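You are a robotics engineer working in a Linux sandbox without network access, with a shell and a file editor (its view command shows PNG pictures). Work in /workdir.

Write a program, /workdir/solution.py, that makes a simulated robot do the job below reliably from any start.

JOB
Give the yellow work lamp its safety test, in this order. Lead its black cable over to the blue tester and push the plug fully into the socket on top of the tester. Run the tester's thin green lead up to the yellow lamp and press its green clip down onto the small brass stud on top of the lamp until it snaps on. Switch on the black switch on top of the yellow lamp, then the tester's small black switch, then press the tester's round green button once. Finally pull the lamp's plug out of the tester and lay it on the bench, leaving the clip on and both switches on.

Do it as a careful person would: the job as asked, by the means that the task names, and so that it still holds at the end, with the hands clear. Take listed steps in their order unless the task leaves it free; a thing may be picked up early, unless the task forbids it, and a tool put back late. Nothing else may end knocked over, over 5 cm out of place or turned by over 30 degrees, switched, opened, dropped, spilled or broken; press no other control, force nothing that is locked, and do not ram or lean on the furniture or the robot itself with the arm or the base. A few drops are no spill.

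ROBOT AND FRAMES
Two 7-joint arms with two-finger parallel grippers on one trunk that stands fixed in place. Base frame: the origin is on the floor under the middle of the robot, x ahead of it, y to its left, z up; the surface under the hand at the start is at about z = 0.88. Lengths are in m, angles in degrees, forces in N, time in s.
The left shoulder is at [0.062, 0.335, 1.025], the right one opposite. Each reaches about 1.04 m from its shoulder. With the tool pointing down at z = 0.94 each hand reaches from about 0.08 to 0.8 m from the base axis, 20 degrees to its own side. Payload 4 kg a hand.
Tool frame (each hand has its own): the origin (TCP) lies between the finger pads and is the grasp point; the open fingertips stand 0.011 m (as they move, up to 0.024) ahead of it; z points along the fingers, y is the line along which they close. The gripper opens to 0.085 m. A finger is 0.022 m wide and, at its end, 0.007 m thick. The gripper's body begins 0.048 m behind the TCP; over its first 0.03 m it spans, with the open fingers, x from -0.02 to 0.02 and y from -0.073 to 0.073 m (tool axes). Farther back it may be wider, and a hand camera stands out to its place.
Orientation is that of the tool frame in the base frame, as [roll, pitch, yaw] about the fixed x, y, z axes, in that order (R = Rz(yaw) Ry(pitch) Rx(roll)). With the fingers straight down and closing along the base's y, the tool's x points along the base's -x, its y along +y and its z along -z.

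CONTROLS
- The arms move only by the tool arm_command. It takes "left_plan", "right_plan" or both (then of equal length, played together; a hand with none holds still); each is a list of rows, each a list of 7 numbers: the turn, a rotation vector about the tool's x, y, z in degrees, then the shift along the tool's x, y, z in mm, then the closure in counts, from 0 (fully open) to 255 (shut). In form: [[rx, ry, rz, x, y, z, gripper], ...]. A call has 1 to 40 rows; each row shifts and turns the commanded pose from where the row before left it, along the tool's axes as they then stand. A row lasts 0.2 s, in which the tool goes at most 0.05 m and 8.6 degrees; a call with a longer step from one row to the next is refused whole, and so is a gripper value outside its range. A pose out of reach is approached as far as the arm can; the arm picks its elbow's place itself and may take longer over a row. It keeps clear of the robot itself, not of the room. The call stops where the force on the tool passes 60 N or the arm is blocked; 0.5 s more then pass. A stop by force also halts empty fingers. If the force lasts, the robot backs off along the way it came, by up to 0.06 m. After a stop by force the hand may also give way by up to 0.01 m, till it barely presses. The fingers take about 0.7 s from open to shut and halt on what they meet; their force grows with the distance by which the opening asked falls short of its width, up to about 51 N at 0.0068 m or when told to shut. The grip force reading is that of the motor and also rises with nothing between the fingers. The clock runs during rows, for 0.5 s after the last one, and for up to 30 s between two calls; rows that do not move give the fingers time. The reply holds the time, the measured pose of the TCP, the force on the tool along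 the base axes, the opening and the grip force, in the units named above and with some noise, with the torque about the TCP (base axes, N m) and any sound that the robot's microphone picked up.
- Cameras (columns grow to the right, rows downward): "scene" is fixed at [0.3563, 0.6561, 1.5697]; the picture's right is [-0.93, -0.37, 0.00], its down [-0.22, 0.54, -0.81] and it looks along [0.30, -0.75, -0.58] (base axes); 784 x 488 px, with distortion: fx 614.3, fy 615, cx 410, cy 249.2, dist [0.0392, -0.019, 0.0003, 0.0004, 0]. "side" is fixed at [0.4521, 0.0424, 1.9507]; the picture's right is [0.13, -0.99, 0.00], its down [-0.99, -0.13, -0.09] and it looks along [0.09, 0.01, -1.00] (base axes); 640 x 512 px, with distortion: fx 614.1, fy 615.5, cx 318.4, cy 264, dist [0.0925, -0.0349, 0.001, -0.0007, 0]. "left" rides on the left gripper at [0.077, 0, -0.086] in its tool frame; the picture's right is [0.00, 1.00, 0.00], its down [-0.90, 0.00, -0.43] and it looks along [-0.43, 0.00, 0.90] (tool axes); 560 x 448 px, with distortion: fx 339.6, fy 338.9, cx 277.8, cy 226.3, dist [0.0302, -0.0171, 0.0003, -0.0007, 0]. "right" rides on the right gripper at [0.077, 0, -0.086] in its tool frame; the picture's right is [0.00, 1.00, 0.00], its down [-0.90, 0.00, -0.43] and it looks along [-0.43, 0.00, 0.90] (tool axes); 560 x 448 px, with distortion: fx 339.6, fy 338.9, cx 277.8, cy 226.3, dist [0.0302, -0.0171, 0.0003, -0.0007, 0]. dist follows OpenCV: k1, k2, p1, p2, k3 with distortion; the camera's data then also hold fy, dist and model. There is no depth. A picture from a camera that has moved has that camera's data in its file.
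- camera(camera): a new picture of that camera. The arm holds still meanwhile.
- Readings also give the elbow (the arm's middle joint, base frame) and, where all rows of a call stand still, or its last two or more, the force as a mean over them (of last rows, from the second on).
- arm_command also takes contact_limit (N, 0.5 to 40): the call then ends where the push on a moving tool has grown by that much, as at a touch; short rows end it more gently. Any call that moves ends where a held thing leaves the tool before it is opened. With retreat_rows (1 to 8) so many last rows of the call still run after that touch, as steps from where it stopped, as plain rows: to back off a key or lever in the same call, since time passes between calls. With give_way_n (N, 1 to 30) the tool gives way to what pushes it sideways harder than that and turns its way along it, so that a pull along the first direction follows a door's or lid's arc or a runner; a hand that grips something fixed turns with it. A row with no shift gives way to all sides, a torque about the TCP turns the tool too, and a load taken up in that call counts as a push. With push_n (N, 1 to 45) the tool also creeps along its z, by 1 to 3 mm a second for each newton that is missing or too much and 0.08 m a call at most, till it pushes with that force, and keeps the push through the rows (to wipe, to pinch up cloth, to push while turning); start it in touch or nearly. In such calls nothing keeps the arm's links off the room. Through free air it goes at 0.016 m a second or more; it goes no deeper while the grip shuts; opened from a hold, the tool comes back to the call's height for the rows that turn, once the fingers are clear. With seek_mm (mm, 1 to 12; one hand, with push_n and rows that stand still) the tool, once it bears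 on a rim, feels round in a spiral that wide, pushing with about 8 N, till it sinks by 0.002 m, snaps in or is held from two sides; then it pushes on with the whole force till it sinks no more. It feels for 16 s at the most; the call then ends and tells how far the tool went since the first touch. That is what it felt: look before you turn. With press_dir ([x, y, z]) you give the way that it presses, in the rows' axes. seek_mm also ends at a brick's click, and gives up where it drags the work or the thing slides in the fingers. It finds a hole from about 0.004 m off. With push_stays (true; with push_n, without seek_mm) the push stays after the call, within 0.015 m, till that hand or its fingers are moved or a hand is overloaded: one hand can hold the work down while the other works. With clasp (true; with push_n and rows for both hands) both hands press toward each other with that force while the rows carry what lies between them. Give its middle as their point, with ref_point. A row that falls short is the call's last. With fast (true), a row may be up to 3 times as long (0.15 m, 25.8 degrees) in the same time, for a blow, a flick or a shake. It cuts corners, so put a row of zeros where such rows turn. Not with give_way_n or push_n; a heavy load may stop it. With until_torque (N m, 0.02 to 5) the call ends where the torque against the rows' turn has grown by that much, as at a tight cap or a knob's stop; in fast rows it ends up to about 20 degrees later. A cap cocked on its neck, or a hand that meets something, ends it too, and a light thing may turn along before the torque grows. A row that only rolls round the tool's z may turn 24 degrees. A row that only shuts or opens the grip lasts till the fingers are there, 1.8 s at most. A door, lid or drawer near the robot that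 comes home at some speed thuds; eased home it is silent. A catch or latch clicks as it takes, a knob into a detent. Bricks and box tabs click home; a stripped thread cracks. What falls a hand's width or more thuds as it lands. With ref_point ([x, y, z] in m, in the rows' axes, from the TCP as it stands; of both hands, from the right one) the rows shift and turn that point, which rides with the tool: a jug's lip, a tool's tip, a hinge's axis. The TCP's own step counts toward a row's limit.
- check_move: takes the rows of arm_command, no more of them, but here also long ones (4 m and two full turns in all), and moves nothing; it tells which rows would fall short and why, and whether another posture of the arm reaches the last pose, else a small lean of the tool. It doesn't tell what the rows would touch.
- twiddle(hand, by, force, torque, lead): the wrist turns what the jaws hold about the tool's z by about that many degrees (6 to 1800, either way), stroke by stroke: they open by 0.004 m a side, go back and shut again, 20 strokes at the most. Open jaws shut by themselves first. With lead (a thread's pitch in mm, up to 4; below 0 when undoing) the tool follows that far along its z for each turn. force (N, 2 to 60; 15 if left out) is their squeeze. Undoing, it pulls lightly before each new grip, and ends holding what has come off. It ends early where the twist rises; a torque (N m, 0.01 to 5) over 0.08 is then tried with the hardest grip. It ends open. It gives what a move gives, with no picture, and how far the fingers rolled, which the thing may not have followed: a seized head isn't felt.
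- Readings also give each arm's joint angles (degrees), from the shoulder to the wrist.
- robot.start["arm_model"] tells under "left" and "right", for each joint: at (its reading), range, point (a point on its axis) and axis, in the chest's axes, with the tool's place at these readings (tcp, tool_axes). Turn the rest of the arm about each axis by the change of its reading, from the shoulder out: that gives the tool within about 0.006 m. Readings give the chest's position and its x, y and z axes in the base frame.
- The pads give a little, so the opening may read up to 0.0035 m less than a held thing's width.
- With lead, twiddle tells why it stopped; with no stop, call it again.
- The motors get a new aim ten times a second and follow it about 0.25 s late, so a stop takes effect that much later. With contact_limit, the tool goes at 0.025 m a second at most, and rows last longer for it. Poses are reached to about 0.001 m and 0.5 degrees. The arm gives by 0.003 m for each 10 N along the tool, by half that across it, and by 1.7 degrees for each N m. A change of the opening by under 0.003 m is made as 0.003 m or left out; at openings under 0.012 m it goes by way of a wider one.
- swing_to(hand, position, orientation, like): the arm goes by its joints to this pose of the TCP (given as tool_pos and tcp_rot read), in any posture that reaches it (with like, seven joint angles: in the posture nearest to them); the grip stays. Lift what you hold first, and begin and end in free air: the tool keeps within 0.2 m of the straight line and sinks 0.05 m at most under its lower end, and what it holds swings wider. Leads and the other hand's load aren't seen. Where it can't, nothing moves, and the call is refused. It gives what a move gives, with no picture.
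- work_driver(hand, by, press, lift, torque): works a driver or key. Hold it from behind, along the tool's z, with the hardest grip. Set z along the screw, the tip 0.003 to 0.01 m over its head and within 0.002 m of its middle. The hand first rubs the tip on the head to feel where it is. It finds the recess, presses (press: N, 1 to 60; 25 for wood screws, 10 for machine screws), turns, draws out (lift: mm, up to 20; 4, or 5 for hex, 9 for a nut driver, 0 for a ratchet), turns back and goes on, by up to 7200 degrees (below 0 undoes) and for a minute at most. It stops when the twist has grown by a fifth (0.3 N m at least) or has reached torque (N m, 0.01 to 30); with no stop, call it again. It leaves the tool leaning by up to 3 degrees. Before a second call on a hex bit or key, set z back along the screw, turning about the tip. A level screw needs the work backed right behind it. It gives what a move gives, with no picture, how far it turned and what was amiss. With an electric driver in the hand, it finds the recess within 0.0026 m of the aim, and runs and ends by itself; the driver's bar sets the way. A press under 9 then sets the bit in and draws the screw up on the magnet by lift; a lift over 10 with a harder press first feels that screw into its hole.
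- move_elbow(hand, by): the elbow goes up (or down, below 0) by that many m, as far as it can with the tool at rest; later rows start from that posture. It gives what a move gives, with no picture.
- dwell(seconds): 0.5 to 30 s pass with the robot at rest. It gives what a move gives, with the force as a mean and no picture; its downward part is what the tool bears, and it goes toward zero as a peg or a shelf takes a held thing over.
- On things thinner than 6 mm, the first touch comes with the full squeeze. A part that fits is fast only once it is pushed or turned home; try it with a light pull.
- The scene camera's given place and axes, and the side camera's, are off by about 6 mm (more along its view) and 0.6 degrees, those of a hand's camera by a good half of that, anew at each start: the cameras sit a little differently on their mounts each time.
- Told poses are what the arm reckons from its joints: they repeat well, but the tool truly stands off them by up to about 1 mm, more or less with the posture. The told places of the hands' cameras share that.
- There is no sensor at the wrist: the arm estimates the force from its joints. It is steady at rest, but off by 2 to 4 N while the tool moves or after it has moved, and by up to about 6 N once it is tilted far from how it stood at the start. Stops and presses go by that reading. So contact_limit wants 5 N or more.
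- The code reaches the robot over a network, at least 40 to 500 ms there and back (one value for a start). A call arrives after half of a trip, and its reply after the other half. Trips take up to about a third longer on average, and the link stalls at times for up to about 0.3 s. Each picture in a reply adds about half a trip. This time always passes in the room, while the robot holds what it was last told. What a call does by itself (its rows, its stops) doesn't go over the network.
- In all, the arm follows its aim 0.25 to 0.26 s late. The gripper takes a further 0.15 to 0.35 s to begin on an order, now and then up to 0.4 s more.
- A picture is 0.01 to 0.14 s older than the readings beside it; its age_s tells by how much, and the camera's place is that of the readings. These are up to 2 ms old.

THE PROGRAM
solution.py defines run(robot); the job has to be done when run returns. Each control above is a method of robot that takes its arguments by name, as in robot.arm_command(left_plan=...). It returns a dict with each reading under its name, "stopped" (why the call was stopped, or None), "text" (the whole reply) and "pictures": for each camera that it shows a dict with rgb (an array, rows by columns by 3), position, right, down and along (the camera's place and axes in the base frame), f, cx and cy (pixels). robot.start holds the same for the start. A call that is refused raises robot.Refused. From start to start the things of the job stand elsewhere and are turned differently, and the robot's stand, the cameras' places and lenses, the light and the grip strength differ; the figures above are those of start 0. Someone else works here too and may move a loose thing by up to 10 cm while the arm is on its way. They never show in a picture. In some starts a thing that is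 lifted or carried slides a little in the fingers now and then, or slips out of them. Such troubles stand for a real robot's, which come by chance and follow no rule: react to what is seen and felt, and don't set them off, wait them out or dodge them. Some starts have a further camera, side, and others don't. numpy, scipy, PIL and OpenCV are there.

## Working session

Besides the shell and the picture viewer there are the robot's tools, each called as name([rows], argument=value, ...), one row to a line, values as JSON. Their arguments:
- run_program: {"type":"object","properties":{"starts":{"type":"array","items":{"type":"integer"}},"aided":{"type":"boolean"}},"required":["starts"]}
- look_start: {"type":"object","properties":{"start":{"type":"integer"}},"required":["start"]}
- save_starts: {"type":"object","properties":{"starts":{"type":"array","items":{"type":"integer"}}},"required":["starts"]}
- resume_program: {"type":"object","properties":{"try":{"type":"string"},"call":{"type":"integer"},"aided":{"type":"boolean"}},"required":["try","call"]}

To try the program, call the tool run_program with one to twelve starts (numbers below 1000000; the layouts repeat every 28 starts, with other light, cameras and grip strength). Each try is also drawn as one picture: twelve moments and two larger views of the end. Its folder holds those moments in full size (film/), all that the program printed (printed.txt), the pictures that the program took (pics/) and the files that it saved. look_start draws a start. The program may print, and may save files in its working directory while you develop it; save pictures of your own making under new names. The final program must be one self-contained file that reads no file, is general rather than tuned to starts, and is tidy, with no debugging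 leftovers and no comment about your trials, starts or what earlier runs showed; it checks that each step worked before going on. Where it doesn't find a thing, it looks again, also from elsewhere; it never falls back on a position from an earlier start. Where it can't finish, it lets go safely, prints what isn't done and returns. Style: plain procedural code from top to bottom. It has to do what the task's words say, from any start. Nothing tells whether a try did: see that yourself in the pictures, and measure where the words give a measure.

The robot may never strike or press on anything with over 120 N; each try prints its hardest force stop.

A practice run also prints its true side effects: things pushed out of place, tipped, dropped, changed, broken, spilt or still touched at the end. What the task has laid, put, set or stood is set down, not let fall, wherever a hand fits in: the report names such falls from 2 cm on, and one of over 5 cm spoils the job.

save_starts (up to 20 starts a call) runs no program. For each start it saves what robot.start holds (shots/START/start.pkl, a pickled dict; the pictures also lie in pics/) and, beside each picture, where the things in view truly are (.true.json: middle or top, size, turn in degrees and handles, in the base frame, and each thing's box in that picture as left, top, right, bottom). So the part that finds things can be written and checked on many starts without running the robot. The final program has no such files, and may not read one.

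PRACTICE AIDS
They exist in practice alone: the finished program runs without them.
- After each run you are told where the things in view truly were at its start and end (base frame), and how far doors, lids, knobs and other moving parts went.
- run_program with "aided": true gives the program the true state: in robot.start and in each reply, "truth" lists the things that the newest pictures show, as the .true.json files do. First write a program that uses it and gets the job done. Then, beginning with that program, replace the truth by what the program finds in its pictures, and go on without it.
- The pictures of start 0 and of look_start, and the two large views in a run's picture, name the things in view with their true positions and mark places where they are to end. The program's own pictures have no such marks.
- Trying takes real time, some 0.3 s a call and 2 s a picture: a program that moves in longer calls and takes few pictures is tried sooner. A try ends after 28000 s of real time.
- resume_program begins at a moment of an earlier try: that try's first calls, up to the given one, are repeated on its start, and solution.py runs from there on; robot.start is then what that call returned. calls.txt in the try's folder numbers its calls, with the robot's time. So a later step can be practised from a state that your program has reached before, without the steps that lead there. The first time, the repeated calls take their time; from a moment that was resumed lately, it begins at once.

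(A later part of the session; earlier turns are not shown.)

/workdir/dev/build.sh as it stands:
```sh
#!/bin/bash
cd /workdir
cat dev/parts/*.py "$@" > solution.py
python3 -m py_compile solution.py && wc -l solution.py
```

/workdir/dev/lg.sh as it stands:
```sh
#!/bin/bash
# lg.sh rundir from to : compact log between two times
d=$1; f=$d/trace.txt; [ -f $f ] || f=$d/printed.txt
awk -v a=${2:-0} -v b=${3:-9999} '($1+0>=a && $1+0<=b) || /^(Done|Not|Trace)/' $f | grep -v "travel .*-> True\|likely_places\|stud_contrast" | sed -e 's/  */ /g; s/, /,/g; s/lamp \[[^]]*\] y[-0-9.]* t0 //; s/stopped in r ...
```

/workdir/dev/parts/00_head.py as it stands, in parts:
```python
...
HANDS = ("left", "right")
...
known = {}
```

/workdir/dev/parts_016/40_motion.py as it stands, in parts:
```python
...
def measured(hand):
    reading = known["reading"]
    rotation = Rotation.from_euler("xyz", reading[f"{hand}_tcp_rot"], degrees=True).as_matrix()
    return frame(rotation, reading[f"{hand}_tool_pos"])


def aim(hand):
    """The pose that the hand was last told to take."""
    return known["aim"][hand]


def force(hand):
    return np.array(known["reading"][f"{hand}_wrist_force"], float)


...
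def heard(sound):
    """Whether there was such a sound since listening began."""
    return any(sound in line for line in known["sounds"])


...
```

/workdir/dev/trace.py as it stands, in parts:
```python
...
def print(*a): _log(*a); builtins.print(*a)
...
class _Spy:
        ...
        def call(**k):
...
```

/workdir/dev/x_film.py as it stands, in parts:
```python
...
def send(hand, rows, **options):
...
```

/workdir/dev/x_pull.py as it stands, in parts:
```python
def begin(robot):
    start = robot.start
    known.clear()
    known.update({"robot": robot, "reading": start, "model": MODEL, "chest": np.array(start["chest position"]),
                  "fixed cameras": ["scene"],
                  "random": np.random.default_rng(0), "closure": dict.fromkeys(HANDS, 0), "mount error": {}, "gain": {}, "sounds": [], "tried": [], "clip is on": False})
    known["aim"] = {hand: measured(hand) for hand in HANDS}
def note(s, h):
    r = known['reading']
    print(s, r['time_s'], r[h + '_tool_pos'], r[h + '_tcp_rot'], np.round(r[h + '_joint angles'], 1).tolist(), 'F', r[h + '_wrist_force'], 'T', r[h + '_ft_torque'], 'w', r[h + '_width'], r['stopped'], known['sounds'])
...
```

```bash
cd /workdir; W=230 dev/lg.sh runs/017_start7 55 160 | grep -v "pose_in\|stud_ev\|cable_near\|map_cable\|arm_c LR\|^Done\|fit " | sed 's/ clip \[[^]]*\] y[-0-9.]* t[0-9]*//; s/ q \[[^]]*\]//' | head -80; grep -a "pic.*plug" runs/017_start7/trace.txt | awk '$1>150' | sed 's/ *pic.*plug/ /; s/t\([0-9]*\) .*/t\1/' | awk '{$2="";print}' | uniq -f1 | head
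```

```text
 55.2 #29 arm_c L 6 [794.8,175.1,972.1] [-180,-39.9,-26.6] F [0,0.7,-1] w 0.036 
 55.2 lead_round_lamp left [[550.5,-194.6,989.1] [0,-0,-89.9]]
 55.2 lead_round_lamp -> True
 60.7 #30 arm_c L 22 [539.3,-194.3,1044.1] [179.9,-39.9,0.1] F [1.3,1.5,-2] w 0.036 
 60.7 #31 pic left plug [0.55,-0.194,1.021] y-90.0 t0
 60.7 check_hold left plug (v31)
 60.7 check_hold -> None
 62.1 #32 arm_c L 3 [539.3,-193.8,1026.2] [179.8,-39.7,0.2] F [1.4,1.2,2.6] w 0.036 
 63.2 #33 arm_c L 2 [539.2,-194.8,1025.5] [179.8,-39.8,0.2] F [1.6,2.1,2.2] w 0.036 
 63.2 push_plug_home left
 65.9 #34 arm_c L 14 {'contact_limit': 8} [539.6,-195.3,1014.2] [179.9,-39.9,0.1] F [1.5,0,1.5] w 0.036 ['STOP 10 (left hand)
 67.9 #35 arm_c L 7 {'push_n': 25} [539,-195.1,1007.6] [179.4,-40.6,0.3] F [-2,3.8,22.2] w 0.036 
 69.9 #36 arm_c L 7 {'push_n': 45} [539.3,-195.1,1006.2] [178.9,-41.5,0.7] F [-7.5,8,45] w 0.036 
 72.4 #37 arm_c L 7 [539.3,-195.3,1006.1] [179.4,-41.7,0.3] F [0.8,0.6,5.2] w 0.036 ['STOP 7 (left hand): the arm was blocked; the comma']
 74.0 #38 arm_c L 5 {'push_n': 2} [539.4,-195.3,1006.2] [179.4,-41.5,0.3] F [-1.1,0.9,-1.1] w 0.036 
 76.1 #39 arm_c L 1 [539.5,-195.2,1006.4] [179.5,-41.5,0.2] F [1.1,1.5,3] w 0.0516 
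 77.9 #40 arm_c L 6 [509.6,-194.5,1056.7] [178.9,-41.9,0.7] F [0.2,1,-0.4] w 0.0516 
 77.9 push_plug_home -> True
 77.9 insert_plug -> True cpu 0.6
 77.9 #41 pic left plug [0.55,-0.195,0.984] y-90.0 t1
 77.9 #42 pic right plug [0.55,-0.195,0.984] y-90.0 t1
 77.9 press_on_plug
 83.0 #43 arm_c L 18 [416.9,361.7,1268.6] [179.5,-35,0.3] F [0.4,-1.2,1.2] w 0.0516 
 84.7 #44 move_ L 0 [417.2,361.3,1268.5] [179.6,-35,0.3] F [0.7,-1.4,1.9] w 0.0516 
 85.9 #45 arm_c L 3 [417.1,361.3,1268.6] [179.5,-35,0.3] F [0.8,-1.4,1.9] w 0.0516 
 86.9 #46 arm_c L 2 [420.5,359.6,1269.6] [-179.8,-35,-0.1] F [0.7,-1,0.9] w 0.0516 
 89.0 #47 swing L 0 [420,359.9,1270.2] [-179.8,-35,0] F [2.4,-1,0.5] w 0.0516 
 93.0 #48 arm_c R 11 [550.3,-195.1,1083.6] [180,-0.1,0.3] F [-1.3,-0.2,-0.6] w 0.0 
 94.5 #49 move_ R 0 [550.2,-194.9,1083.2] [180,-0.1,0.3] F [-1.8,-0.8,-0.8] w 0.0 
 96.0 #50 arm_c R 4 [549.6,-194.2,1043.3] [180,-0.1,0.3] F [-1.6,-1.4,0.4] w 0.0 
 98.4 #51 arm_c R 12 {'contact_limit': 10} [549.7,-194.4,1030.5] [180,-0.1,0.3] F [-0.6,-1.8,0.5] w 0.0 ['STOP 9 (right hand)
 100.4 #52 arm_c R 7 {'push_n': 25} [549.5,-194.3,1030.3] [180,-0.3,0.3] F [-6.2,-4,25.4] w 0.0 
 102.4 #53 arm_c R 7 {'push_n': 45} [549.5,-194.8,1028.8] [-180,-0.6,0.3] F [-8.8,-6.1,45.7] w 0.0 
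 104.5 #54 arm_c R 7 [549.4,-194.8,1028.8] [-179.9,-0.7,0.3] F [-10.1,-6.7,51.8] w 0.0 
 106.1 #55 arm_c R 5 {'push_n': 2} [550.5,-194.6,1029.3] [-180,-0.1,0.3] F [0,-1.9,2.1] w 0.0 
 108.4 #56 arm_c R 5 [550,-193.8,1098] [-180,-0.1,0.3] F [-1,-0.9,-0.6] w 0.0 
 108.4 press_on_plug -> None cpu 1.0
 108.4 #57 pic left plug [0.55,-0.195,0.983] y-90.0 t2 lamp [0.55,0.272,0.967] y169.0 t0
 108.4 #58 pic right plug [0.55,-0.195,0.983] y-90.0 t2 lamp [0.55,0.272,0.967] y169.0 t0
 108.4 press_on_plug
 110.5 #59 arm_c R 4 [550.9,-196.1,1078.1] [179.9,0,-0.2] F [-0.9,-1.6,1.4] w 0.0 
 112.0 #60 arm_c R 4 [551.4,-195.5,1038] [179.9,0,-0.2] F [-0.6,-1.9,0.5] w 0.0 
 114.0 #61 arm_c R 12 {'contact_limit': 10} [551.4,-195.3,1029.3] [179.9,0,-0.2] F [-0.3,-1.8,1.8] w 0.0 ['STOP 7 (right hand)
 116.0 #62 arm_c R 7 {'push_n': 25} [551.1,-195.3,1029.1] [-179.9,-0.4,-0.2] F [-4,-3.9,25.8] w 0.0 
 118.0 #63 arm_c R 7 {'push_n': 45} [550.9,-195.3,1029] [-179.9,-0.7,-0.2] F [-7.7,-6,46] w 0.0 
 120.0 #64 arm_c R 7 [551.3,-195.1,1027.8] [-179.9,-0.8,-0.2] F [-8.3,-6.5,49.8] w 0.0 
 121.7 #65 arm_c R 5 {'push_n': 2} [551.6,-195.1,1028] [-179.9,0,-0.2] F [-0.2,-2,2.7] w 0.0 
 123.3 #66 arm_c R 5 [551.5,-195.3,1096.7] [-179.9,0,-0.2] F [-0.9,-0.2,-1.1] w 0.0 
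 123.3 press_on_plug -> None
 123.3 #67 pic left plug [0.55,-0.195,0.981] y-90.0 t2 lamp [0.55,0.272,0.967] y169.0 t0
 123.3 #68 pic right plug [0.55,-0.195,0.981] y-90.0 t2 lamp [0.55,0.272,0.967] y169.0 t0
 123.3 press_on_plug
 125.4 #69 arm_c R 4 [551.7,-196.2,1077.4] [-179.9,0.1,0.3] F [-1.3,-0.6,-0.2] w 0.0 
 126.8 #70 arm_c R 4 [551.7,-196.4,1037.3] [-179.9,0.1,0.3] F [-0.8,-0.6,-0.4] w 0.0 
 128.9 #71 arm_c R 12 {'contact_limit': 10} [551.7,-196.4,1027.8] [-179.9,0.1,0.3] F [-1.2,-0.8,0.2] w 0.0 ['STOP 7 (right hand)
 131.1 #72 arm_c R 7 {'push_n': 25} [551.4,-196.2,1027.7] [-179.8,-0.3,0.3] F [-5.4,-2.7,24.2] w 0.0 
 133.1 #73 arm_c R 7 {'push_n': 45} [551.2,-196.2,1027.6] [-179.8,-0.6,0.3] F [-9.5,-4.9,46.1] w 0.0 
 135.1 #74 arm_c R 7 [551.2,-196.2,1027.5] [-179.7,-0.7,0.3] F [-10.6,-5.5,52.3] w 0.0 
 136.8 #75 arm_c R 5 {'push_n': 2} [551.5,-196.2,1027.8] [-179.9,0.1,0.3] F [-1.8,-1,2.8] w 0.0 
 138.4 #76 arm_c R 5 [551.4,-196,1096.1] [-179.9,0.1,0.3] F [-0.1,0,-0.4] w 0.0 
 138.4 press_on_plug -> None
 138.4 #77 pic left plug [0.55,-0.195,0.981] y-90.0 t2 lamp [0.55,0.272,0.967] y169.0 t0
 138.4 #78 pic right plug [0.55,-0.195,0.981] y-90.0 t2 lamp [0.55,0.272,0.967] y169.0 t0
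 138.4 press_on_plug
 140.5 #79 arm_c R 4 [552.4,-196.4,1076.9] [-179.9,0,-0.2] F [-0.6,-1.2,-0.6] w 0.0 
 141.9 #80 arm_c R 4 [552.5,-196.1,1036.9] [-179.9,0,-0.2] F [-0.5,-0.5,-0.6] w 0.0 
 144.0 #81 arm_c R 12 {'contact_limit': 10} [552.5,-196.5,1027.9] [-179.9,0.1,-0.2] F [-1,-0.2,1.6] w 0.0 ['STOP 7 (right hand)
 146.0 #82 arm_c R 7 {'push_n': 25} [552.4,-196.4,1027.8] [-179.8,-0.4,-0.2] F [-4.9,-2.3,25.7] w 0.0 
 148.0 #83 arm_c R 7 {'push_n': 45} [552.3,-196.4,1027.7] [-179.7,-0.6,-0.2] F [-8.5,-4.2,44.3] w 0.0 
 150.0 #84 arm_c R 7 [552.3,-196.4,1027.6] [-179.7,-0.7,-0.2] F [-9.9,-4.9,52] w 0.0 
 151.7 #85 arm_c R 5 {'push_n': 2} [552.6,-196.3,1027.9] [-179.9,0,-0.2] F [-0.8,0.1,3.1] w 0.0 
 153.3 #86 arm_c R 5 [552.3,-196.1,1097.3] [-179.9,0,-0.2] F [-1.6,-0.4,-0.7] w 0.0 
 153.3 press_on_plug -> None
 153.3 #87 pic left plug [0.55,-0.195,0.981] y-90.0 t2 lamp [0.55,0.272,0.967] y169.0 t0
 153.3 #88 pic right plug [0.55,-0.195,0.981] y-90.0 t2 lamp [0.55,0.272,0.967] y169.0 t0
 156.7 #89 arm_c R 10 [419.6,-359.7,1268.6] [-179.8,-35.1,-0.1] F [-1.4,0,-0.3] w 0.0 
 156.7 check_lamp left
 159.1 #90 arm_c L 7 [507.2,272.9,1163.9] [-179.6,-20,-0.1] F [0.8,-1,1.8] w 0.0516 
 159.1 #91 pic left plug [0.55,-0.195,0.981] y-90.0 t2
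 159.1 check_lamp -> v91 cpu 0.5
153.3  [0.55, -0.195, 0.981] y-90.0 t2
285.9  [0.55, -0.195, 1.034] y-89.0 t1
299.4  [0.702, -0.028, 0.904] y-120.0 t73
```

```bash
cd /workdir; W=230 dev/lg.sh runs/017_start10 85 175 | grep -v "pose_in\|stud_ev\|cable_near\|map_cable\|arm_c LR\|^Done\|fit " | sed 's/ clip \[[^]]*\] y[-0-9.]* t[0-9]*//; s/ q \[[^]]*\]//' | head -60
```

```text
 86.7 #33 arm_c R 6 [778.7,-199.2,972.5] [175.8,18.5,-146.5] F [-2,0,-2.4] w 0.036 
 86.7 lead_round_lamp right [[599,-244.4,988.8] [0,0,90]]
 86.7 lead_round_lamp -> True
 92.5 #34 arm_c R 22 [597.2,-244.2,1043.8] [179.9,-9.8,-0.1] F [-0.8,1,-3.5] w 0.036 
 97.6 #35 arm_c L 18 [599.3,-125.9,1105.5] [179.4,-59.9,-89.5] F [-2.6,-0.2,0.5] w 0.0852 
 99.4 #36 move_ L 0 [598.9,-125.7,1105.8] [179.5,-60,-89.6] F [-0.3,1.3,0] w 0.0852 
 99.4 #37 pic left plug [0.598,-0.245,1.022] y89.0 t1
 99.4 #38 pic right plug [0.598,-0.245,1.022] y89.0 t1
 99.4 check_hold right plug (v38,v37)
 99.4 check_hold -> None
 102.5 #39 arm_c R 3 [597.4,-244.5,1026.1] [-179.8,-10.6,0.2] F [-0.7,2.4,-1.9] w 0.036 
 102.5 push_plug_home right
 105.6 #40 arm_c R 15 {'contact_limit': 8} [598,-245,1013.8] [179.9,-10.7,0.3] F [-1.5,0.5,-0.1] w 0.036 ['STOP 10 (right hand)
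 108.0 #41 arm_c R 7 {'push_n': 25} [597.7,-245.1,1006.7] [179.8,-11.2,0.5] F [-4.4,-1.4,23.3] w 0.036 
 110.3 #42 arm_c R 7 {'push_n': 45} [597.9,-244.9,1003.8] [-179.8,-12.3,0.1] F [-14.1,-4,44.9] w 0.036 
 112.7 #43 arm_c R 7 [598.3,-245.4,1002.7] [-179.7,-12.9,0.1] F [-14.9,-3.9,48.5] w 0.036 
 114.7 #44 arm_c R 5 {'push_n': 2} [599.1,-245.3,1002.5] [-179.7,-11.8,0] F [-1.9,-1,2.5] w 0.036 
 116.7 #45 arm_c R 1 [598.9,-245.4,1002] [-179.5,-11.7,0] F [-0.5,-0.3,-1.9] w 0.0516 
 118.9 #46 arm_c R 6 [590,-244.6,1058.6] [-179.7,-10.7,0] F [1.1,0.2,-1.5] w 0.0516 
 118.9 push_plug_home -> True
 118.9 insert_plug -> True cpu 0.9
 118.9 #47 pic left plug [0.6,-0.245,0.983] y90.0 t2
 118.9 #48 pic right plug [0.6,-0.245,0.983] y90.0 t2
 118.9 press_on_plug
 125.0 #49 arm_c L 16 [419.6,359.9,1272.4] [-179.9,-34.9,0.2] F [-0.2,-1,-0.2] w 0.0852 
 127.1 #50 arm_c R 3 [590.3,-244.2,1058.3] [-179.7,-10.7,0] F [0.6,-0.1,-0.4] w 0.0 
 129.2 #51 arm_c R 4 [599.6,-246.3,1079.7] [179.9,0.1,0.2] F [-1.2,-1.6,-3.2] w 0.0 
 131.0 #52 arm_c R 4 [599.6,-246.4,1039.5] [179.9,0.1,0.2] F [-0.2,-0.3,-1.4] w 0.0 
 133.7 #53 arm_c R 12 {'contact_limit': 10} [599.5,-246.3,1029.9] [179.9,-0.1,0.1] F [-1.6,-0.6,0.5] w 0.0 ['STOP 8 (right hand)
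 136.1 #54 arm_c R 7 {'push_n': 25} [599.6,-246.3,1029.5] [-179.9,-0.8,0.1] F [-5.7,-2.3,25.1] w 0.0 
 138.5 #55 arm_c R 7 {'push_n': 45} [598.9,-246.7,1027.5] [-179.8,-1.2,0.2] F [-11,-4.4,44.6] w 0.0 
 140.8 #56 arm_c R 7 [598.9,-246.8,1027.5] [-179.8,-1.3,0.2] F [-12.5,-4.8,51.9] w 0.0 
 142.8 #57 arm_c R 5 {'push_n': 2} [599.4,-246.6,1027.9] [179.8,-0.1,0.1] F [-1.6,-3.2,4.2] w 0.0 
 144.8 #58 arm_c R 5 [599.6,-246.3,1094.8] [179.7,0.3,0.1] F [0.1,0.5,-1.8] w 0.0 
 144.8 press_on_plug -> None cpu 0.9
 144.8 #59 pic left plug [0.6,-0.245,0.982] y90.0 t2 lamp [0.559,0.187,0.967] y-2.0 t0
 144.8 #60 pic right plug [0.6,-0.245,0.982] y90.0 t2 lamp [0.559,0.187,0.967] y-2.0 t0
 144.8 press_on_plug
 147.9 #61 arm_c R 3 [599.6,-246.3,1094.8] [179.7,0.3,0.1] F [0.1,0.6,-1.8] w 0.0 
 150.0 #62 arm_c R 4 [599.3,-246.5,1077.5] [179.8,-0.2,0.1] F [0.5,-1.4,0.6] w 0.0 
 151.7 #63 arm_c R 4 [599.6,-246.3,1037.2] [179.8,-0.2,0.1] F [-1,-1.1,-0.7] w 0.0 
 154.3 #64 arm_c R 12 {'contact_limit': 10} [599.2,-246.4,1027.7] [179.9,-0.7,0.1] F [0,-1.9,0.3] w 0.0 ['STOP 8 (right hand)
 156.7 #65 arm_c R 7 {'push_n': 25} [599.1,-246.4,1027.5] [-180,-1,0.1] F [-5.5,-2.3,25.3] w 0.0 
 159.2 #66 arm_c R 7 {'push_n': 45} [598.9,-246.4,1027.4] [-179.9,-1.3,0.1] F [-10.2,-3.3,45.5] w 0.0 
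 161.6 #67 arm_c R 7 [599,-245.9,1025.1] [-179.9,-1.3,0] F [-10.9,-2.9,48.4] w 0.0 ['heard: snap']
 163.6 #68 arm_c R 5 {'push_n': 2} [599.5,-245.9,1025.4] [179.8,-0.3,0.1] F [-2.1,-1.1,3.2] w 0.0 
 165.6 #69 arm_c R 5 [600,-246.3,1093.4] [179.8,-0.2,0.1] F [0.6,0.7,-1.7] w 0.0 
 165.6 press_on_plug -> None
 165.6 #70 pic left plug [0.6,-0.245,0.979] y90.0 t1 lamp [0.559,0.187,0.967] y-2.0 t0
 165.6 #71 pic right plug [0.6,-0.245,0.979] y90.0 t1 lamp [0.559,0.187,0.967] y-2.0 t0
 165.6 socket_is_filled (v70,v71) -> False
 170.3 #72 arm_c R 10 [420.4,-361.6,1268.4] [-179.7,-34.9,-0.5] F [-1.4,0.4,-0.9] w 0.0 
 170.3 check_lamp left
 173.3 #73 arm_c L 7 [512.6,208.3,1164.4] [-179.7,-19.9,0] F [1.1,-1.2,-0.6] w 0.0852 
 173.3 #74 pic left plug [0.6,-0.245,0.979] y90.0 t1
 173.3 find_lamp (v74)
 173.3 find_lamp -> True
```

```bash
cd /workdir; cat dev/x_pull.py | head -40; sed -n 30,40p runs/017_start7/calls.txt | cut -c1-150; grep -a "push_n" runs/01[367]_*/trace.txt | grep -a snap | sed 's/runs.//; s/\/trace.txt: */ /; s/ q \[[^]]*\]//; s/  */ /g' | awk '{print}' | sed 's/\[[-0-9., ]*\] \[[-0-9., ]*\] F/F/' | cut -c1-130 | head -70
```

```text
def begin(robot):
    start = robot.start
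    known.clear()
    known.update({"robot": robot, "reading": start, "model": MODEL, "chest": np.array(start["chest position"]),
                  "fixed cameras": ["scene"],
                  "random": np.random.default_rng(0), "closure": dict.fromkeys(HANDS, 0), "mount error": {}, "gain": {}, "sounds": [], "tried": [], "clip is on": False})
    known["aim"] = {hand: measured(hand) for hand in HANDS}
def note(s, h):
    r = known['reading']
    print(s, r['time_s'], r[h + '_tool_pos'], r[h + '_tcp_rot'], np.round(r[h + '_joint angles'], 1).tolist(), 'F', r[h + '_wrist_force'], 'T', r[h + '_ft_torque'], 'w', r[h + '_width'], r['stopped'], known['sounds'])
def ramp(h, n, step=0.002):
    a = aim(h)
    for k in range(n):
        ok = send(h, [np.r_[0, 0, 0, 1000 * step * aim(h)[2, :3]]] + [np.zeros(6)] * 3); note(f'pull {k + 1}', h)
        if not ok or heard('pop'): print(known['reading']['text']); return
        known['aim'][h] = shifted(aim(h), step * UP)
    move(h, a, pace=0.004); note('back', h)
def run(robot):
    begin(robot); h = 'right'; known['closure'][h] = 255
    note('start', h)
    ramp(h, 8, 0.003)
    for by in (-0.015, -0.02, -0.03):
        if heard('pop'): return
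        call('move_elbow', hand=h, by=by); note('elbow', h); known['aim'][h] = measured(h)
        ramp(h, 8, 0.003)
30 60.7 s arm_command
31 60.8 s camera
32 62.1 s arm_command
33 63.2 s arm_command
34 65.9 s arm_command
35 67.9 s arm_command
36 69.9 s arm_command
37 72.4 s arm_command
38 74.0 s arm_command
39 76.1 s arm_command
40 77.9 s arm_command
013_start1 122.7 #62 arm_c R 7 {'push_n': 45} F [-4.5, -4.4, 44.7] w 0.0 ['heard: snap']
013_start1 165.3 #86 arm_c L 7 {'push_n': 20, 'seek_mm': 4} F [0.1, 0.7, -0.4] w 0.0223 ['the left tool went since the first touch
013_start13 84.5 #40 arm_c L 7 {'push_n': 45} F [-8.8, 8.2, 43.0] w 0.0361 ['heard: snap']
013_start13 131.2 #66 arm_c L 7 {'push_n': 20, 'seek_mm': 4} F [1.5, -0.8, 1.7] w 0.022 ['the left tool went since the first touch
013_start18 113.4 #50 arm_c L 7 {'push_n': 45} F [-2.2, 0.2, 1.5] w 0.0404 ['heard: snap', 'stopped in row 7 (left hand): the arm 
013_start18 159.8 #74 arm_c L 7 {'push_n': 18} F [-6.4, -1.5, 17.2] w 0.0224 ['heard: snap']
013_start21 128.0 #68 arm_c L 7 {'push_n': 30} F [-5.6, -1.2, 28.3] w 0.022 ['heard: snap']
013_start23 166.4 #70 arm_c L 7 {'push_n': 45} F [-1.6, 1.8, 1.0] w 0.0359 ['heard: snap', 'stopped in row 7 (left hand): the arm 
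013_start23 222.8 #95 arm_c L 7 {'push_n': 30} F [-2.6, 0.2, 30.0] w 0.0219 ['heard: snap']
013_start26 105.7 #50 arm_c R 7 {'push_n': 45} F [-9.5, -2.5, 45.2] w 0.0 ['heard: snap']
013_start26 145.9 #72 arm_c L 7 {'push_n': 30} F [-3.7, 1.7, 30.4] w 0.0221 ['heard: snap']
013_start27 91.9 #42 arm_c L 7 {'push_n': 45} F [-13.6, 8.8, 44.5] w 0.036 ['heard: snap']
013_start27 135.6 #67 arm_c L 7 {'push_n': 18} F [-3.3, 0.0, 16.9] w 0.0221 ['heard: snap']
013_start3 103.0 #52 arm_c R 7 {'push_n': 25} F [-2.7, 0.3, 24.0] w 0.0 ['heard: snap']
013_start8 102.2 #50 arm_c R 7 {'push_n': 45} F [-7.0, -3.1, 45.3] w 0.0 ['heard: snap']
013_start8 142.5 #74 arm_c L 7 {'push_n': 18} F [-2.3, 0.3, 18.1] w 0.0224 ['heard: snap']
016_start1 193.7 #87 arm_c R 7 {'push_n': 45} F [-4.7, -2.4, 44.8] w 0.0 ['heard: snap']
016_start1 244.1 #114 arm_c L 7 {'push_n': 18} F [2.3, -2.9, 18.0] w 0.0223 ['heard: snap']
016_start15 190.7 #101 arm_c R 7 {'push_n': 45} F [-9.7, -5.3, 45.0] w 0.0 ['heard: snap']
016_start15 296.1 #160 arm_c L 7 {'push_n': 18} F [-3.0, 1.7, 17.5] w 0.022 ['heard: snap']
016_start19 81.7 #38 arm_c L 7 {'push_n': 45} F [-2.3, 2.2, 3.6] w 0.036 ['heard: snap', 'stopped in row 7 (left hand): the arm wa
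016_start19 132.7 #66 arm_c L 7 {'push_n': 20, 'seek_mm': 4} F [-3.3, 1.6, 1.9] w 0.0223 ['the left tool went since the first touc
016_start2 83.1 #40 arm_c R 5 {'push_n': 2} F [3.3, 1.6, 0.1] w 0.0359 ['heard: snap']
016_start2 136.4 #69 arm_c L 7 {'push_n': 18} F [-5.2, 1.4, 17.6] w 0.0225 ['heard: snap']
016_start3 82.2 #40 arm_c R 7 {'push_n': 45} F [-8.0, -5.7, 44.6] w 0.036 ['heard: snap']
016_start3 127.3 #65 arm_c L 7 {'push_n': 30} F [-3.9, 0.1, 28.8] w 0.0224 ['heard: snap']
016_start5 68.3 #37 arm_c R 7 {'push_n': 45} F [-12.9, -7.4, 42.9] w 0.036 ['heard: snap']
016_start5 111.7 #62 arm_c L 7 {'push_n': 18} F [-5.6, -1.1, 19.1] w 0.0224 ['heard: snap']
016_start6 86.0 #39 arm_c L 7 {'push_n': 45} F [-4.0, 2.4, 0.7] w 0.04 ['heard: snap', 'stopped in row 7 (left hand): the arm was 
016_start6 138.4 #64 arm_c L 7 {'push_n': 18} F [-3.2, 0.7, 17.6] w 0.0215 ['heard: snap']
016_start8 101.7 #49 arm_c L 7 {'push_n': 45} F [0.3, 0.2, 2.7] w 0.0405 ['heard: snap', 'stopped in row 7 (left hand): the arm wa
016_start8 151.8 #76 arm_c L 7 {'push_n': 18} F [-4.3, 0.5, 19.0] w 0.0219 ['heard: snap']
016_start9 84.7 #37 arm_c L 7 {'push_n': 45} F [-2.0, 0.8, 2.5] w 0.036 ['heard: snap', 'stopped in row 7 (left hand): the arm was
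016_start9 138.3 #64 arm_c L 7 {'push_n': 30} F [-7.5, 1.5, 29.0] w 0.022 ['heard: snap']
017_start10 221.4 #95 arm_c L 7 {'push_n': 18} F [-1.5, 2.2, 16.4] w 0.022 ['heard: snap']
017_start11 106.0 #54 arm_c R 7 {'push_n': 45} F [-5.9, 1.5, 44.6] w 0.0 ['heard: snap']
017_start11 217.0 #118 arm_c L 7 {'push_n': 30} F [-0.7, 2.1, 3.5] w 0.0216 ['heard: snap', 'stopped in row 7 (left hand): the arm
017_start12 85.3 #37 arm_c L 7 {'push_n': 45} F [-4.0, 12.3, 44.2] w 0.0358 ['heard: snap']
017_start12 146.0 #66 arm_c L 7 {'push_n': 30} F [-3.9, 2.9, 29.5] w 0.0224 ['heard: snap']
017_start14 78.2 #39 arm_c R 7 {'push_n': 45} F [-14.7, -2.3, 44.5] w 0.036 ['heard: snap']
017_start14 132.8 #69 arm_c L 7 {'push_n': 30} F [-3.6, -0.1, 29.3] w 0.0225 ['heard: snap']
017_start16 93.2 #49 arm_c R 7 {'push_n': 25} F [-2.8, -2.7, 24.8] w 0.0 ['heard: snap']
017_start16 394.2 #225 arm_c R 7 {'push_n': 30} F [-2.0, -1.4, 0.6] w 0.0218 ['heard: snap', 'stopped in row 7 (right hand): the a
017_start19 83.0 #39 arm_c L 7 {'push_n': 45} F [0.0, 1.8, 2.0] w 0.036 ['heard: snap', 'stopped in row 7 (left hand): the arm was
017_start19 162.2 #74 arm_c L 7 {'push_n': 20, 'seek_mm': 4} F [0.3, 3.7, 1.9] w 0.0223 ['the left tool went since the first touch
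017_start22 77.6 #39 arm_c R 7 {'push_n': 45} F [-12.2, -6.0, 44.7] w 0.036 ['heard: snap']
017_start22 344.4 #185 arm_c L 7 {'push_n': 18} F [1.3, 0.7, 15.7] w 0.0221 ['heard: snap']
017_start24 75.6 #38 arm_c R 7 {'push_n': 45} F [-3.4, -4.6, 44.9] w 0.0406 ['heard: snap']
017_start24 128.6 #67 arm_c L 7 {'push_n': 18} F [0.4, -0.4, 16.3] w 0.0218 ['heard: snap']
017_start25 83.8 #40 arm_c R 7 {'push_n': 45} F [-12.4, 2.8, 44.3] w 0.036 ['heard: snap']
017_start25 145.6 #73 arm_c L 7 {'push_n': 30} F [-2.4, 0.8, 29.6] w 0.0219 ['heard: snap']
017_start4 120.0 #54 arm_c L 5 {'push_n': 2} F [-1.0, -0.1, 1.9] w 0.04 ['heard: snap']
017_start7 197.1 #109 arm_c L 7 {'push_n': 30} F [-3.4, 2.1, 29.8] w 0.0224 ['heard: snap']
```

```bash
cd /workdir; head -12 dev/x_pull.py > dev/x_base.py; sed -i '/^def ramp/,$d' dev/x_base.py; cat dev/x_base.py | tail -4; cat > dev/x_push.py <<'EOF'

def push(h, n, shift=np.zeros(3), rows=5):
    R = aim(h)[:3, :3]
    send(h, [np.r_[0, 0, 0, 1000 * R.T @ shift / 2]] * 2 + [np.zeros(6)] * rows, push_n=n, press_dir=(-R[2]).tolist())
    note(f'push {n} {np.round(shift*1000,1)}', h)
def run(robot):
    begin(robot); h = min(HANDS, key=lambda h: measured(h)[2, 3]); known['closure'][h] = 255
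    note('start', h)
    for n in (25, 25, 32, 32, 38, 38, 45, 45, 45):
        push(h, n, force(h) * [1, 1, 0] * 0.00015)
        if heard('snap'): break
    push(h, 2)
    print([t for t in call('camera', camera='scene')['truth'] if 'lamp plug' in t['name']])
EOF
dev/build.sh dev/model0.py dev/x_base.py dev/x_push.py
```

```text
    known["aim"] = {hand: measured(hand) for hand in HANDS}
def note(s, h):
    r = known['reading']
    print(s, r['time_s'], r[h + '_tool_pos'], r[h + '_tcp_rot'], np.round(r[h + '_joint angles'], 1).tolist(), 'F', r[h + '_wrist_force'], 'T', r[h + '_ft_torque'], 'w', r[h + '_width'], r['stopped'], known['sounds'])
1828 solution.py
```

resume_program(try="017_start7", call=35, aided=true)

```text
start 7: the program ran to its end; ended at 88 s after 11 calls; force stops 0; side effects: task lamp plug is still touched; task lamp cord is still touched; picture: runs/019_start7/film.png
truly, at the start (base frame, m): yellow task lamp plug middle [0.822, 0.161, 0.902], turned -116.0 degrees; test outlet on top of the appliance tester middle [0.55, -0.195, 0.958], turned 90.0 degrees; yellow task lamp middle [0.55, 0.272, 0.967], turned 169.0 degrees; yellow task lamp switch middle [0.551, 0.277, 1.06], turned to -0.0 degrees (shut 0.0, open 60.0); appliance tester power switch middle [0.515, -0.035, 0.95], turned to -0.0 degrees (shut 0.0, open 60.0); appliance tester test button middle [0.52, -0.09, 0.944], slid to -0.0 (shut 0.0, open 0.004); voltage pen switch middle [0.367, -0.333, 0.908], turned to -0.0 degrees (shut 0.0, open 60.0); voltage pen middle [0.357, -0.385, 0.891], turned 170.0 degrees; heat gun dial middle [0.455, -0.6, 1.095], turned to 0.0 degrees (shut 0.0, open 120.0); electrician bench second drawer middle [0.476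, -0.312, 0.762], slid to 0.0 (shut 0.0, open 0.34); earth test lead middle [0.409, -0.034, 0.883]; heat gun lead middle [0.712, -0.528, 1.041]; red task lamp switch middle [0.595, 0.43, 1.06], turned to -0.0 degrees (shut 0.0, open 60.0); green earth clip middle [0.47, 0.12, 0.897], turned -90.0 degrees; white flex offcut middle [0.332, 0.025, 0.883]; ceiling rose middle [0.71, 0.21, 1.467], turned -88.0 degrees
truly, at the end (base frame, m): yellow task lamp plug middle [0.55, -0.195, 0.984], turned -90.0 degrees; test outlet on top of the appliance tester middle [0.55, -0.195, 0.958], turned 90.0 degrees; yellow task lamp middle [0.55, 0.272, 0.967], turned 169.0 degrees; yellow task lamp switch middle [0.551, 0.277, 1.06], turned to -0.0 degrees (shut 0.0, open 60.0); appliance tester power switch middle [0.515, -0.035, 0.95], turned to -0.0 degrees (shut 0.0, open 60.0); appliance tester test button middle [0.52, -0.09, 0.944], slid to -0.0 (shut 0.0, open 0.004); yellow task lamp lead middle [0.578, -0.038, 0.929]; appliance tester lead middle [0.757, -0.199, 0.917]; earth test lead middle [0.409, -0.034, 0.883]; voltage pen switch middle [0.367, -0.333, 0.908], turned to -0.0 degrees (shut 0.0, open 60.0); voltage pen middle [0.357, -0.385, 0.891], turned 170.0 degrees; electrician bench second drawer middle [0.476, -0.312, 0.762], slid to 0.0 (shut 0.0, open 0.34); appliance tester plug middle [0.841, -0.17, 1.04], turned -90.0 degrees; heat gun dial middle [0.455, -0.6, 1.095], turned to 0.0 degrees (shut 0.0, open 120.0); white flex offcut middle [0.332, 0.025, 0.883]; green earth clip middle [0.47, 0.12, 0.897], turned -90.0 degrees
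truly, parts that move: yellow task lamp switch turns from 0 (shut) to 60 (open) degrees: -0 at the start, -0 to -0 on the way, -0 at the end; appliance tester power switch turns from 0 (shut) to 60 (open) degrees: -0 at the start, -0 to -0 on the way, -0 at the end; appliance tester test button slides from 0 (shut) to 4 (open) mm: -0 at the start, -0 to -0 on the way, -0 at the end; voltage pen switch turns from 0 (shut) to 60 (open) degrees: -0 at the start, -0 to -0 on the way, -0 at the end; heat gun dial turns from 0 (shut) to 120 (open) degrees: 0 at the start, 0 to 0 on the way, 0 at the end; electrician bench second drawer slides from 0 (shut) to 340 (open) mm: 0 at the start, 0 to 0 on the way, 0 at the end; red task lamp switch turns from 0 (shut) to 60 (open) degrees: -0 at the start, -0 to -0 on the way, -0 at the end; electrician bench first drawer slides from 0 (shut) to 340 (open) mm: 0 at the start, 0 to 0 on the way, 0 at the end
start 67.9 [0.5391, -0.1949, 1.0076] [179.4, -40.6, 0.3] [74.2, 44.8, 26.5, 63.2, 19.0, 53.4, -67.1] F [-2.0, 3.8, 22.2] T [-0.17, 0.27, -0.04] w 0.036 None []
push 25 [-0.3  0.6  0. ] 69.9 [0.5391, -0.1949, 1.0075] [179.3, -40.7, 0.3] [74.3, 44.8, 26.5, 63.4, 19.1, 53.2, -67.2] F [-2.4, 4.3, 24.2] T [-0.15, 0.27, -0.05] w 0.036 None []
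push 25 [-0.4  0.6  0. ] 71.9 [0.5391, -0.1948, 1.0074] [179.1, -40.7, 0.4] [74.3, 44.7, 26.6, 63.6, 19.1, 52.9, -67.3] F [-2.0, 3.0, 23.9] T [-0.21, 0.25, -0.07] w 0.036 None []
push 32 [-0.3  0.4  0. ] 73.9 [0.5389, -0.1947, 1.0071] [179.0, -41.0, 0.5] [74.5, 44.7, 26.8, 64.0, 19.3, 52.5, -67.7] F [-3.7, 3.9, 32.0] T [-0.1, 0.29, 0.01] w 0.036 None []
push 32 [-0.6  0.6  0. ] 75.9 [0.5387, -0.1946, 1.0069] [178.8, -41.2, 0.6] [74.7, 44.6, 26.9, 64.4, 19.5, 52.1, -67.9] F [-1.8, 2.0, 31.4] T [-0.15, 0.2, 0.01] w 0.036 None []
push 38 [-0.3  0.3  0. ] 77.9 [0.5387, -0.1946, 1.0067] [178.7, -41.3, 0.7] [74.8, 44.6, 27.1, 64.6, 19.6, 51.9, -68.2] F [-3.0, 3.0, 37.2] T [-0.03, 0.25, 0.02] w 0.036 None []
push 38 [-0.4  0.4  0. ] 80.0 [0.5386, -0.1946, 1.0066] [178.7, -41.5, 0.7] [75.0, 44.6, 27.2, 64.7, 19.7, 51.7, -68.4] F [-1.3, 2.3, 37.0] T [-0.03, 0.19, 0.0] w 0.036 None []
push 45 [-0.2  0.3  0. ] 82.0 [0.5385, -0.1947, 1.0061] [178.3, -42.0, 1.0] [75.4, 44.5, 27.6, 65.5, 20.1, 50.8, -69.1] F [-0.8, 2.1, 44.4] T [0.02, 0.09, 0.02] w 0.036 None []
push 45 [-0.1  0.3  0. ] 84.0 [0.5385, -0.1947, 1.006] [178.3, -42.0, 1.0] [75.4, 44.5, 27.6, 65.6, 20.1, 50.7, -69.1] F [-0.8, 2.2, 44.5] T [0.03, 0.08, 0.02] w 0.036 None []
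push 45 [-0.1  0.3  0. ] 86.0 [0.5385, -0.1947, 1.006] [178.3, -42.0, 0.9] [75.4, 44.5, 27.6, 65.5, 20.1, 50.8, -69.1] F [-0.7, 2.0, 44.3] T [0.04, 0.06, 0.02] w 0.036 None []
push 2 [0. 0. 0.] 88.0 [0.5397, -0.1949, 1.0064] [179.2, -40.5, 0.2] [74.1, 44.7, 26.4, 63.6, 19.0, 52.9, -67.1] F [7.6, -6.8, 1.3] T [-0.54, -0.02, 0.07] w 0.036 None []
[{'name': 'yellow task lamp plug', 'centre': [0.55, -0.195, 0.984], 'size': [0.036, 0.04, 0.045], 'yaw': -90.0, 'tilt': 1, 'foot_top_z': [0.961, 1.007]}]
```

resume_program(try="017_start7", call=52, aided=true)

```text
start 7: the program ran to its end; ended at 121 s after 11 calls; force stops 0; side effects: task lamp plug is still touched; picture: runs/020_start7/film.png
truly, at the start (base frame, m): yellow task lamp plug middle [0.822, 0.161, 0.902], turned -116.0 degrees; test outlet on top of the appliance tester middle [0.55, -0.195, 0.958], turned 90.0 degrees; yellow task lamp middle [0.55, 0.272, 0.967], turned 169.0 degrees; yellow task lamp switch middle [0.551, 0.277, 1.06], turned to -0.0 degrees (shut 0.0, open 60.0); appliance tester power switch middle [0.515, -0.035, 0.95], turned to -0.0 degrees (shut 0.0, open 60.0); appliance tester test button middle [0.52, -0.09, 0.944], slid to -0.0 (shut 0.0, open 0.004); voltage pen switch middle [0.367, -0.333, 0.908], turned to -0.0 degrees (shut 0.0, open 60.0); voltage pen middle [0.357, -0.385, 0.891], turned 170.0 degrees; heat gun dial middle [0.455, -0.6, 1.095], turned to 0.0 degrees (shut 0.0, open 120.0); electrician bench second drawer middle [0.476, -0.312, 0.762], slid to 0.0 (shut 0.0, open 0.34); earth test lead middle [0.409, -0.034, 0.883]; heat gun lead middle [0.712, -0.528, 1.041]; red task lamp switch middle [0.595, 0.43, 1.06], turned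 to -0.0 degrees (shut 0.0, open 60.0); green earth clip middle [0.47, 0.12, 0.897], turned -90.0 degrees; white flex offcut middle [0.332, 0.025, 0.883]; ceiling rose middle [0.71, 0.21, 1.467], turned -88.0 degrees
truly, at the end (base frame, m): yellow task lamp plug middle [0.55, -0.195, 0.983], turned -90.0 degrees; test outlet on top of the appliance tester middle [0.55, -0.195, 0.958], turned 90.0 degrees; yellow task lamp middle [0.55, 0.272, 0.967], turned 169.0 degrees; yellow task lamp switch middle [0.551, 0.277, 1.06], turned to -0.0 degrees (shut 0.0, open 60.0); appliance tester power switch middle [0.515, -0.035, 0.95], turned to -0.0 degrees (shut 0.0, open 60.0); appliance tester test button middle [0.52, -0.09, 0.944], slid to -0.0 (shut 0.0, open 0.004); yellow task lamp lead middle [0.578, -0.038, 0.929]; appliance tester lead middle [0.757, -0.199, 0.917]; voltage pen switch middle [0.367, -0.333, 0.908], turned to -0.0 degrees (shut 0.0, open 60.0); earth test lead middle [0.409, -0.034, 0.883]; red task lamp switch middle [0.595, 0.43, 1.06], turned to -0.0 degrees (shut 0.0, open 60.0); appliance tester plug middle [0.841, -0.17, 1.04], turned -90.0 degrees; voltage pen middle [0.357, -0.385, 0.891], turned 170.0 degrees; electrician bench second drawer middle [0.476, -0.312, 0.762], slid to 0.0 (shut 0.0, open 0.34); white flex offcut middle [0.332, 0.025, 0.883]; ceiling rose middle [0.71, 0.31, 1.467], turned -89.0 degrees
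truly, parts that move: yellow task lamp switch turns from 0 (shut) to 60 (open) degrees: -0 at the start, -0 to -0 on the way, -0 at the end; appliance tester power switch turns from 0 (shut) to 60 (open) degrees: -0 at the start, -0 to -0 on the way, -0 at the end; appliance tester test button slides from 0 (shut) to 4 (open) mm: -0 at the start, -0 to -0 on the way, -0 at the end; voltage pen switch turns from 0 (shut) to 60 (open) degrees: -0 at the start, -0 to -0 on the way, -0 at the end; heat gun dial turns from 0 (shut) to 120 (open) degrees: 0 at the start, 0 to 0 on the way, 0 at the end; electrician bench second drawer slides from 0 (shut) to 340 (open) mm: 0 at the start, 0 to 0 on the way, 0 at the end; red task lamp switch turns from 0 (shut) to 60 (open) degrees: -0 at the start, -0 to -0 on the way, -0 at the end
start 100.4 [0.5495, -0.1943, 1.0302] [-180.0, -0.3, 0.3] [2.2, 30.1, -23.0, 71.7, 11.6, 80.2, -24.0] F [-6.2, -4.0, 25.4] T [0.36, 0.11, -0.08] w 0.0 None []
push 25 [-0.9 -0.6  0. ] 102.4 [0.5492, -0.1944, 1.0302] [-179.9, -0.5, 0.4] [2.0, 29.9, -23.1, 72.0, 11.5, 79.9, -23.9] F [-4.0, -2.6, 24.6] T [0.37, 0.07, -0.04] w 0.0 None []
push 25 [-0.6 -0.4  0. ] 104.4 [0.549, -0.1946, 1.0302] [-179.9, -0.5, 0.4] [2.0, 29.8, -23.1, 72.2, 11.5, 79.7, -23.9] F [-3.4, -2.8, 24.3] T [0.39, 0.07, -0.06] w 0.0 None []
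push 32 [-0.5 -0.4  0. ] 106.5 [0.5486, -0.1948, 1.0301] [-179.8, -0.9, 0.4] [1.8, 29.4, -23.1, 72.8, 11.4, 79.1, -23.9] F [-3.0, -2.0, 32.2] T [0.33, 0.09, -0.06] w 0.0 None []
push 32 [-0.4 -0.3  0. ] 108.5 [0.5486, -0.1948, 1.0301] [-179.8, -0.9, 0.4] [1.8, 29.4, -23.1, 72.8, 11.4, 79.1, -23.9] F [-3.2, -2.1, 32.1] T [0.32, 0.05, -0.05] w 0.0 None []
push 38 [-0.5 -0.3  0. ] 110.5 [0.5486, -0.1953, 1.0289] [-179.7, -1.1, 0.4] [1.7, 29.3, -23.1, 73.2, 11.4, 78.6, -23.7] F [-2.3, -2.3, 38.3] T [0.36, 0.14, 0.07] w 0.0 None []
push 38 [-0.3 -0.3  0. ] 112.5 [0.5486, -0.1954, 1.0289] [-179.7, -1.1, 0.4] [1.7, 29.3, -23.1, 73.2, 11.4, 78.6, -23.7] F [-1.8, -2.0, 36.8] T [0.35, 0.12, 0.04] w 0.0 None []
push 45 [-0.3 -0.3  0. ] 114.5 [0.5485, -0.1954, 1.0288] [-179.7, -1.2, 0.4] [1.7, 29.2, -23.0, 73.4, 11.3, 78.4, -23.7] F [-3.5, -3.0, 46.2] T [0.35, 0.21, 0.04] w 0.0 None []
push 45 [-0.5 -0.4  0. ] 116.5 [0.5483, -0.1955, 1.0288] [-179.6, -1.3, 0.4] [1.7, 29.1, -23.0, 73.6, 11.3, 78.2, -23.7] F [-1.3, -2.7, 44.4] T [0.37, 0.14, 0.04] w 0.0 None []
push 45 [-0.2 -0.4  0. ] 118.5 [0.5483, -0.1956, 1.0288] [-179.5, -1.4, 0.4] [1.6, 29.0, -23.0, 73.7, 11.2, 78.0, -23.7] F [-0.9, -1.3, 44.1] T [0.38, 0.14, 0.01] w 0.0 None []
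push 2 [0. 0. 0.] 120.5 [0.5466, -0.197, 1.0291] [-179.9, -0.2, 0.3] [1.9, 29.4, -22.7, 72.8, 11.1, 79.6, -23.5] F [0.9, -0.2, 2.4] T [0.38, -0.15, 0.03] w 0.0 None []
[{'name': 'yellow task lamp plug', 'centre': [0.55, -0.195, 0.983], 'size': [0.036, 0.04, 0.045], 'yaw': -90.0, 'tilt': 2, 'foot_top_z': [0.959, 1.006]}]
```

```bash
cd /workdir; cat > dev/x_push.py <<'EOF'

def note(s, h):
    r = known['reading']
    print(s, r[h + '_tool_pos'], r[h + '_tcp_rot'], 'F', r[h + '_wrist_force'], 'T', r[h + '_ft_torque'], r['stopped'], known['sounds'])
def see():
    print([(t['centre'], t['tilt'], t['foot_top_z']) for t in call('camera', camera='scene')['truth'] if 'lamp plug' in t['name']])
def push(h, n, rows, tag=''):
    R = aim(h)[:3, :3]
    send(h, [np.r_[R.T @ r[:3], R.T @ r[3:]] for r in np.array(rows, float)] + [np.zeros(6)] * 3, push_n=n, press_dir=(-R[2]).tolist())
    note(f'push {n} {tag}', h)
def run(robot):
    begin(robot); h = min(HANDS, key=lambda h: measured(h)[2, 3]); known['closure'][h] = 255
    note('start', h)
    push(h, 45, [np.zeros(6)] * 4); see()
    for axis, size in ((0, 1.5), (1, 1.5), (3, 1.5), (4, 1.5), (2, 2)):
        for sign in (1, -1, -1, 1):
            push(h, 45, [np.eye(6)[axis] * size * sign] * 2, f'{axis} {sign}')
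            if heard('snap'): break
        see()
        if heard('snap'): break
    push(h, 2, [np.zeros(6)] * 2); see()
EOF
dev/build.sh dev/model0.py dev/x_base.py dev/x_push.py
```

```text
1836 solution.py
```

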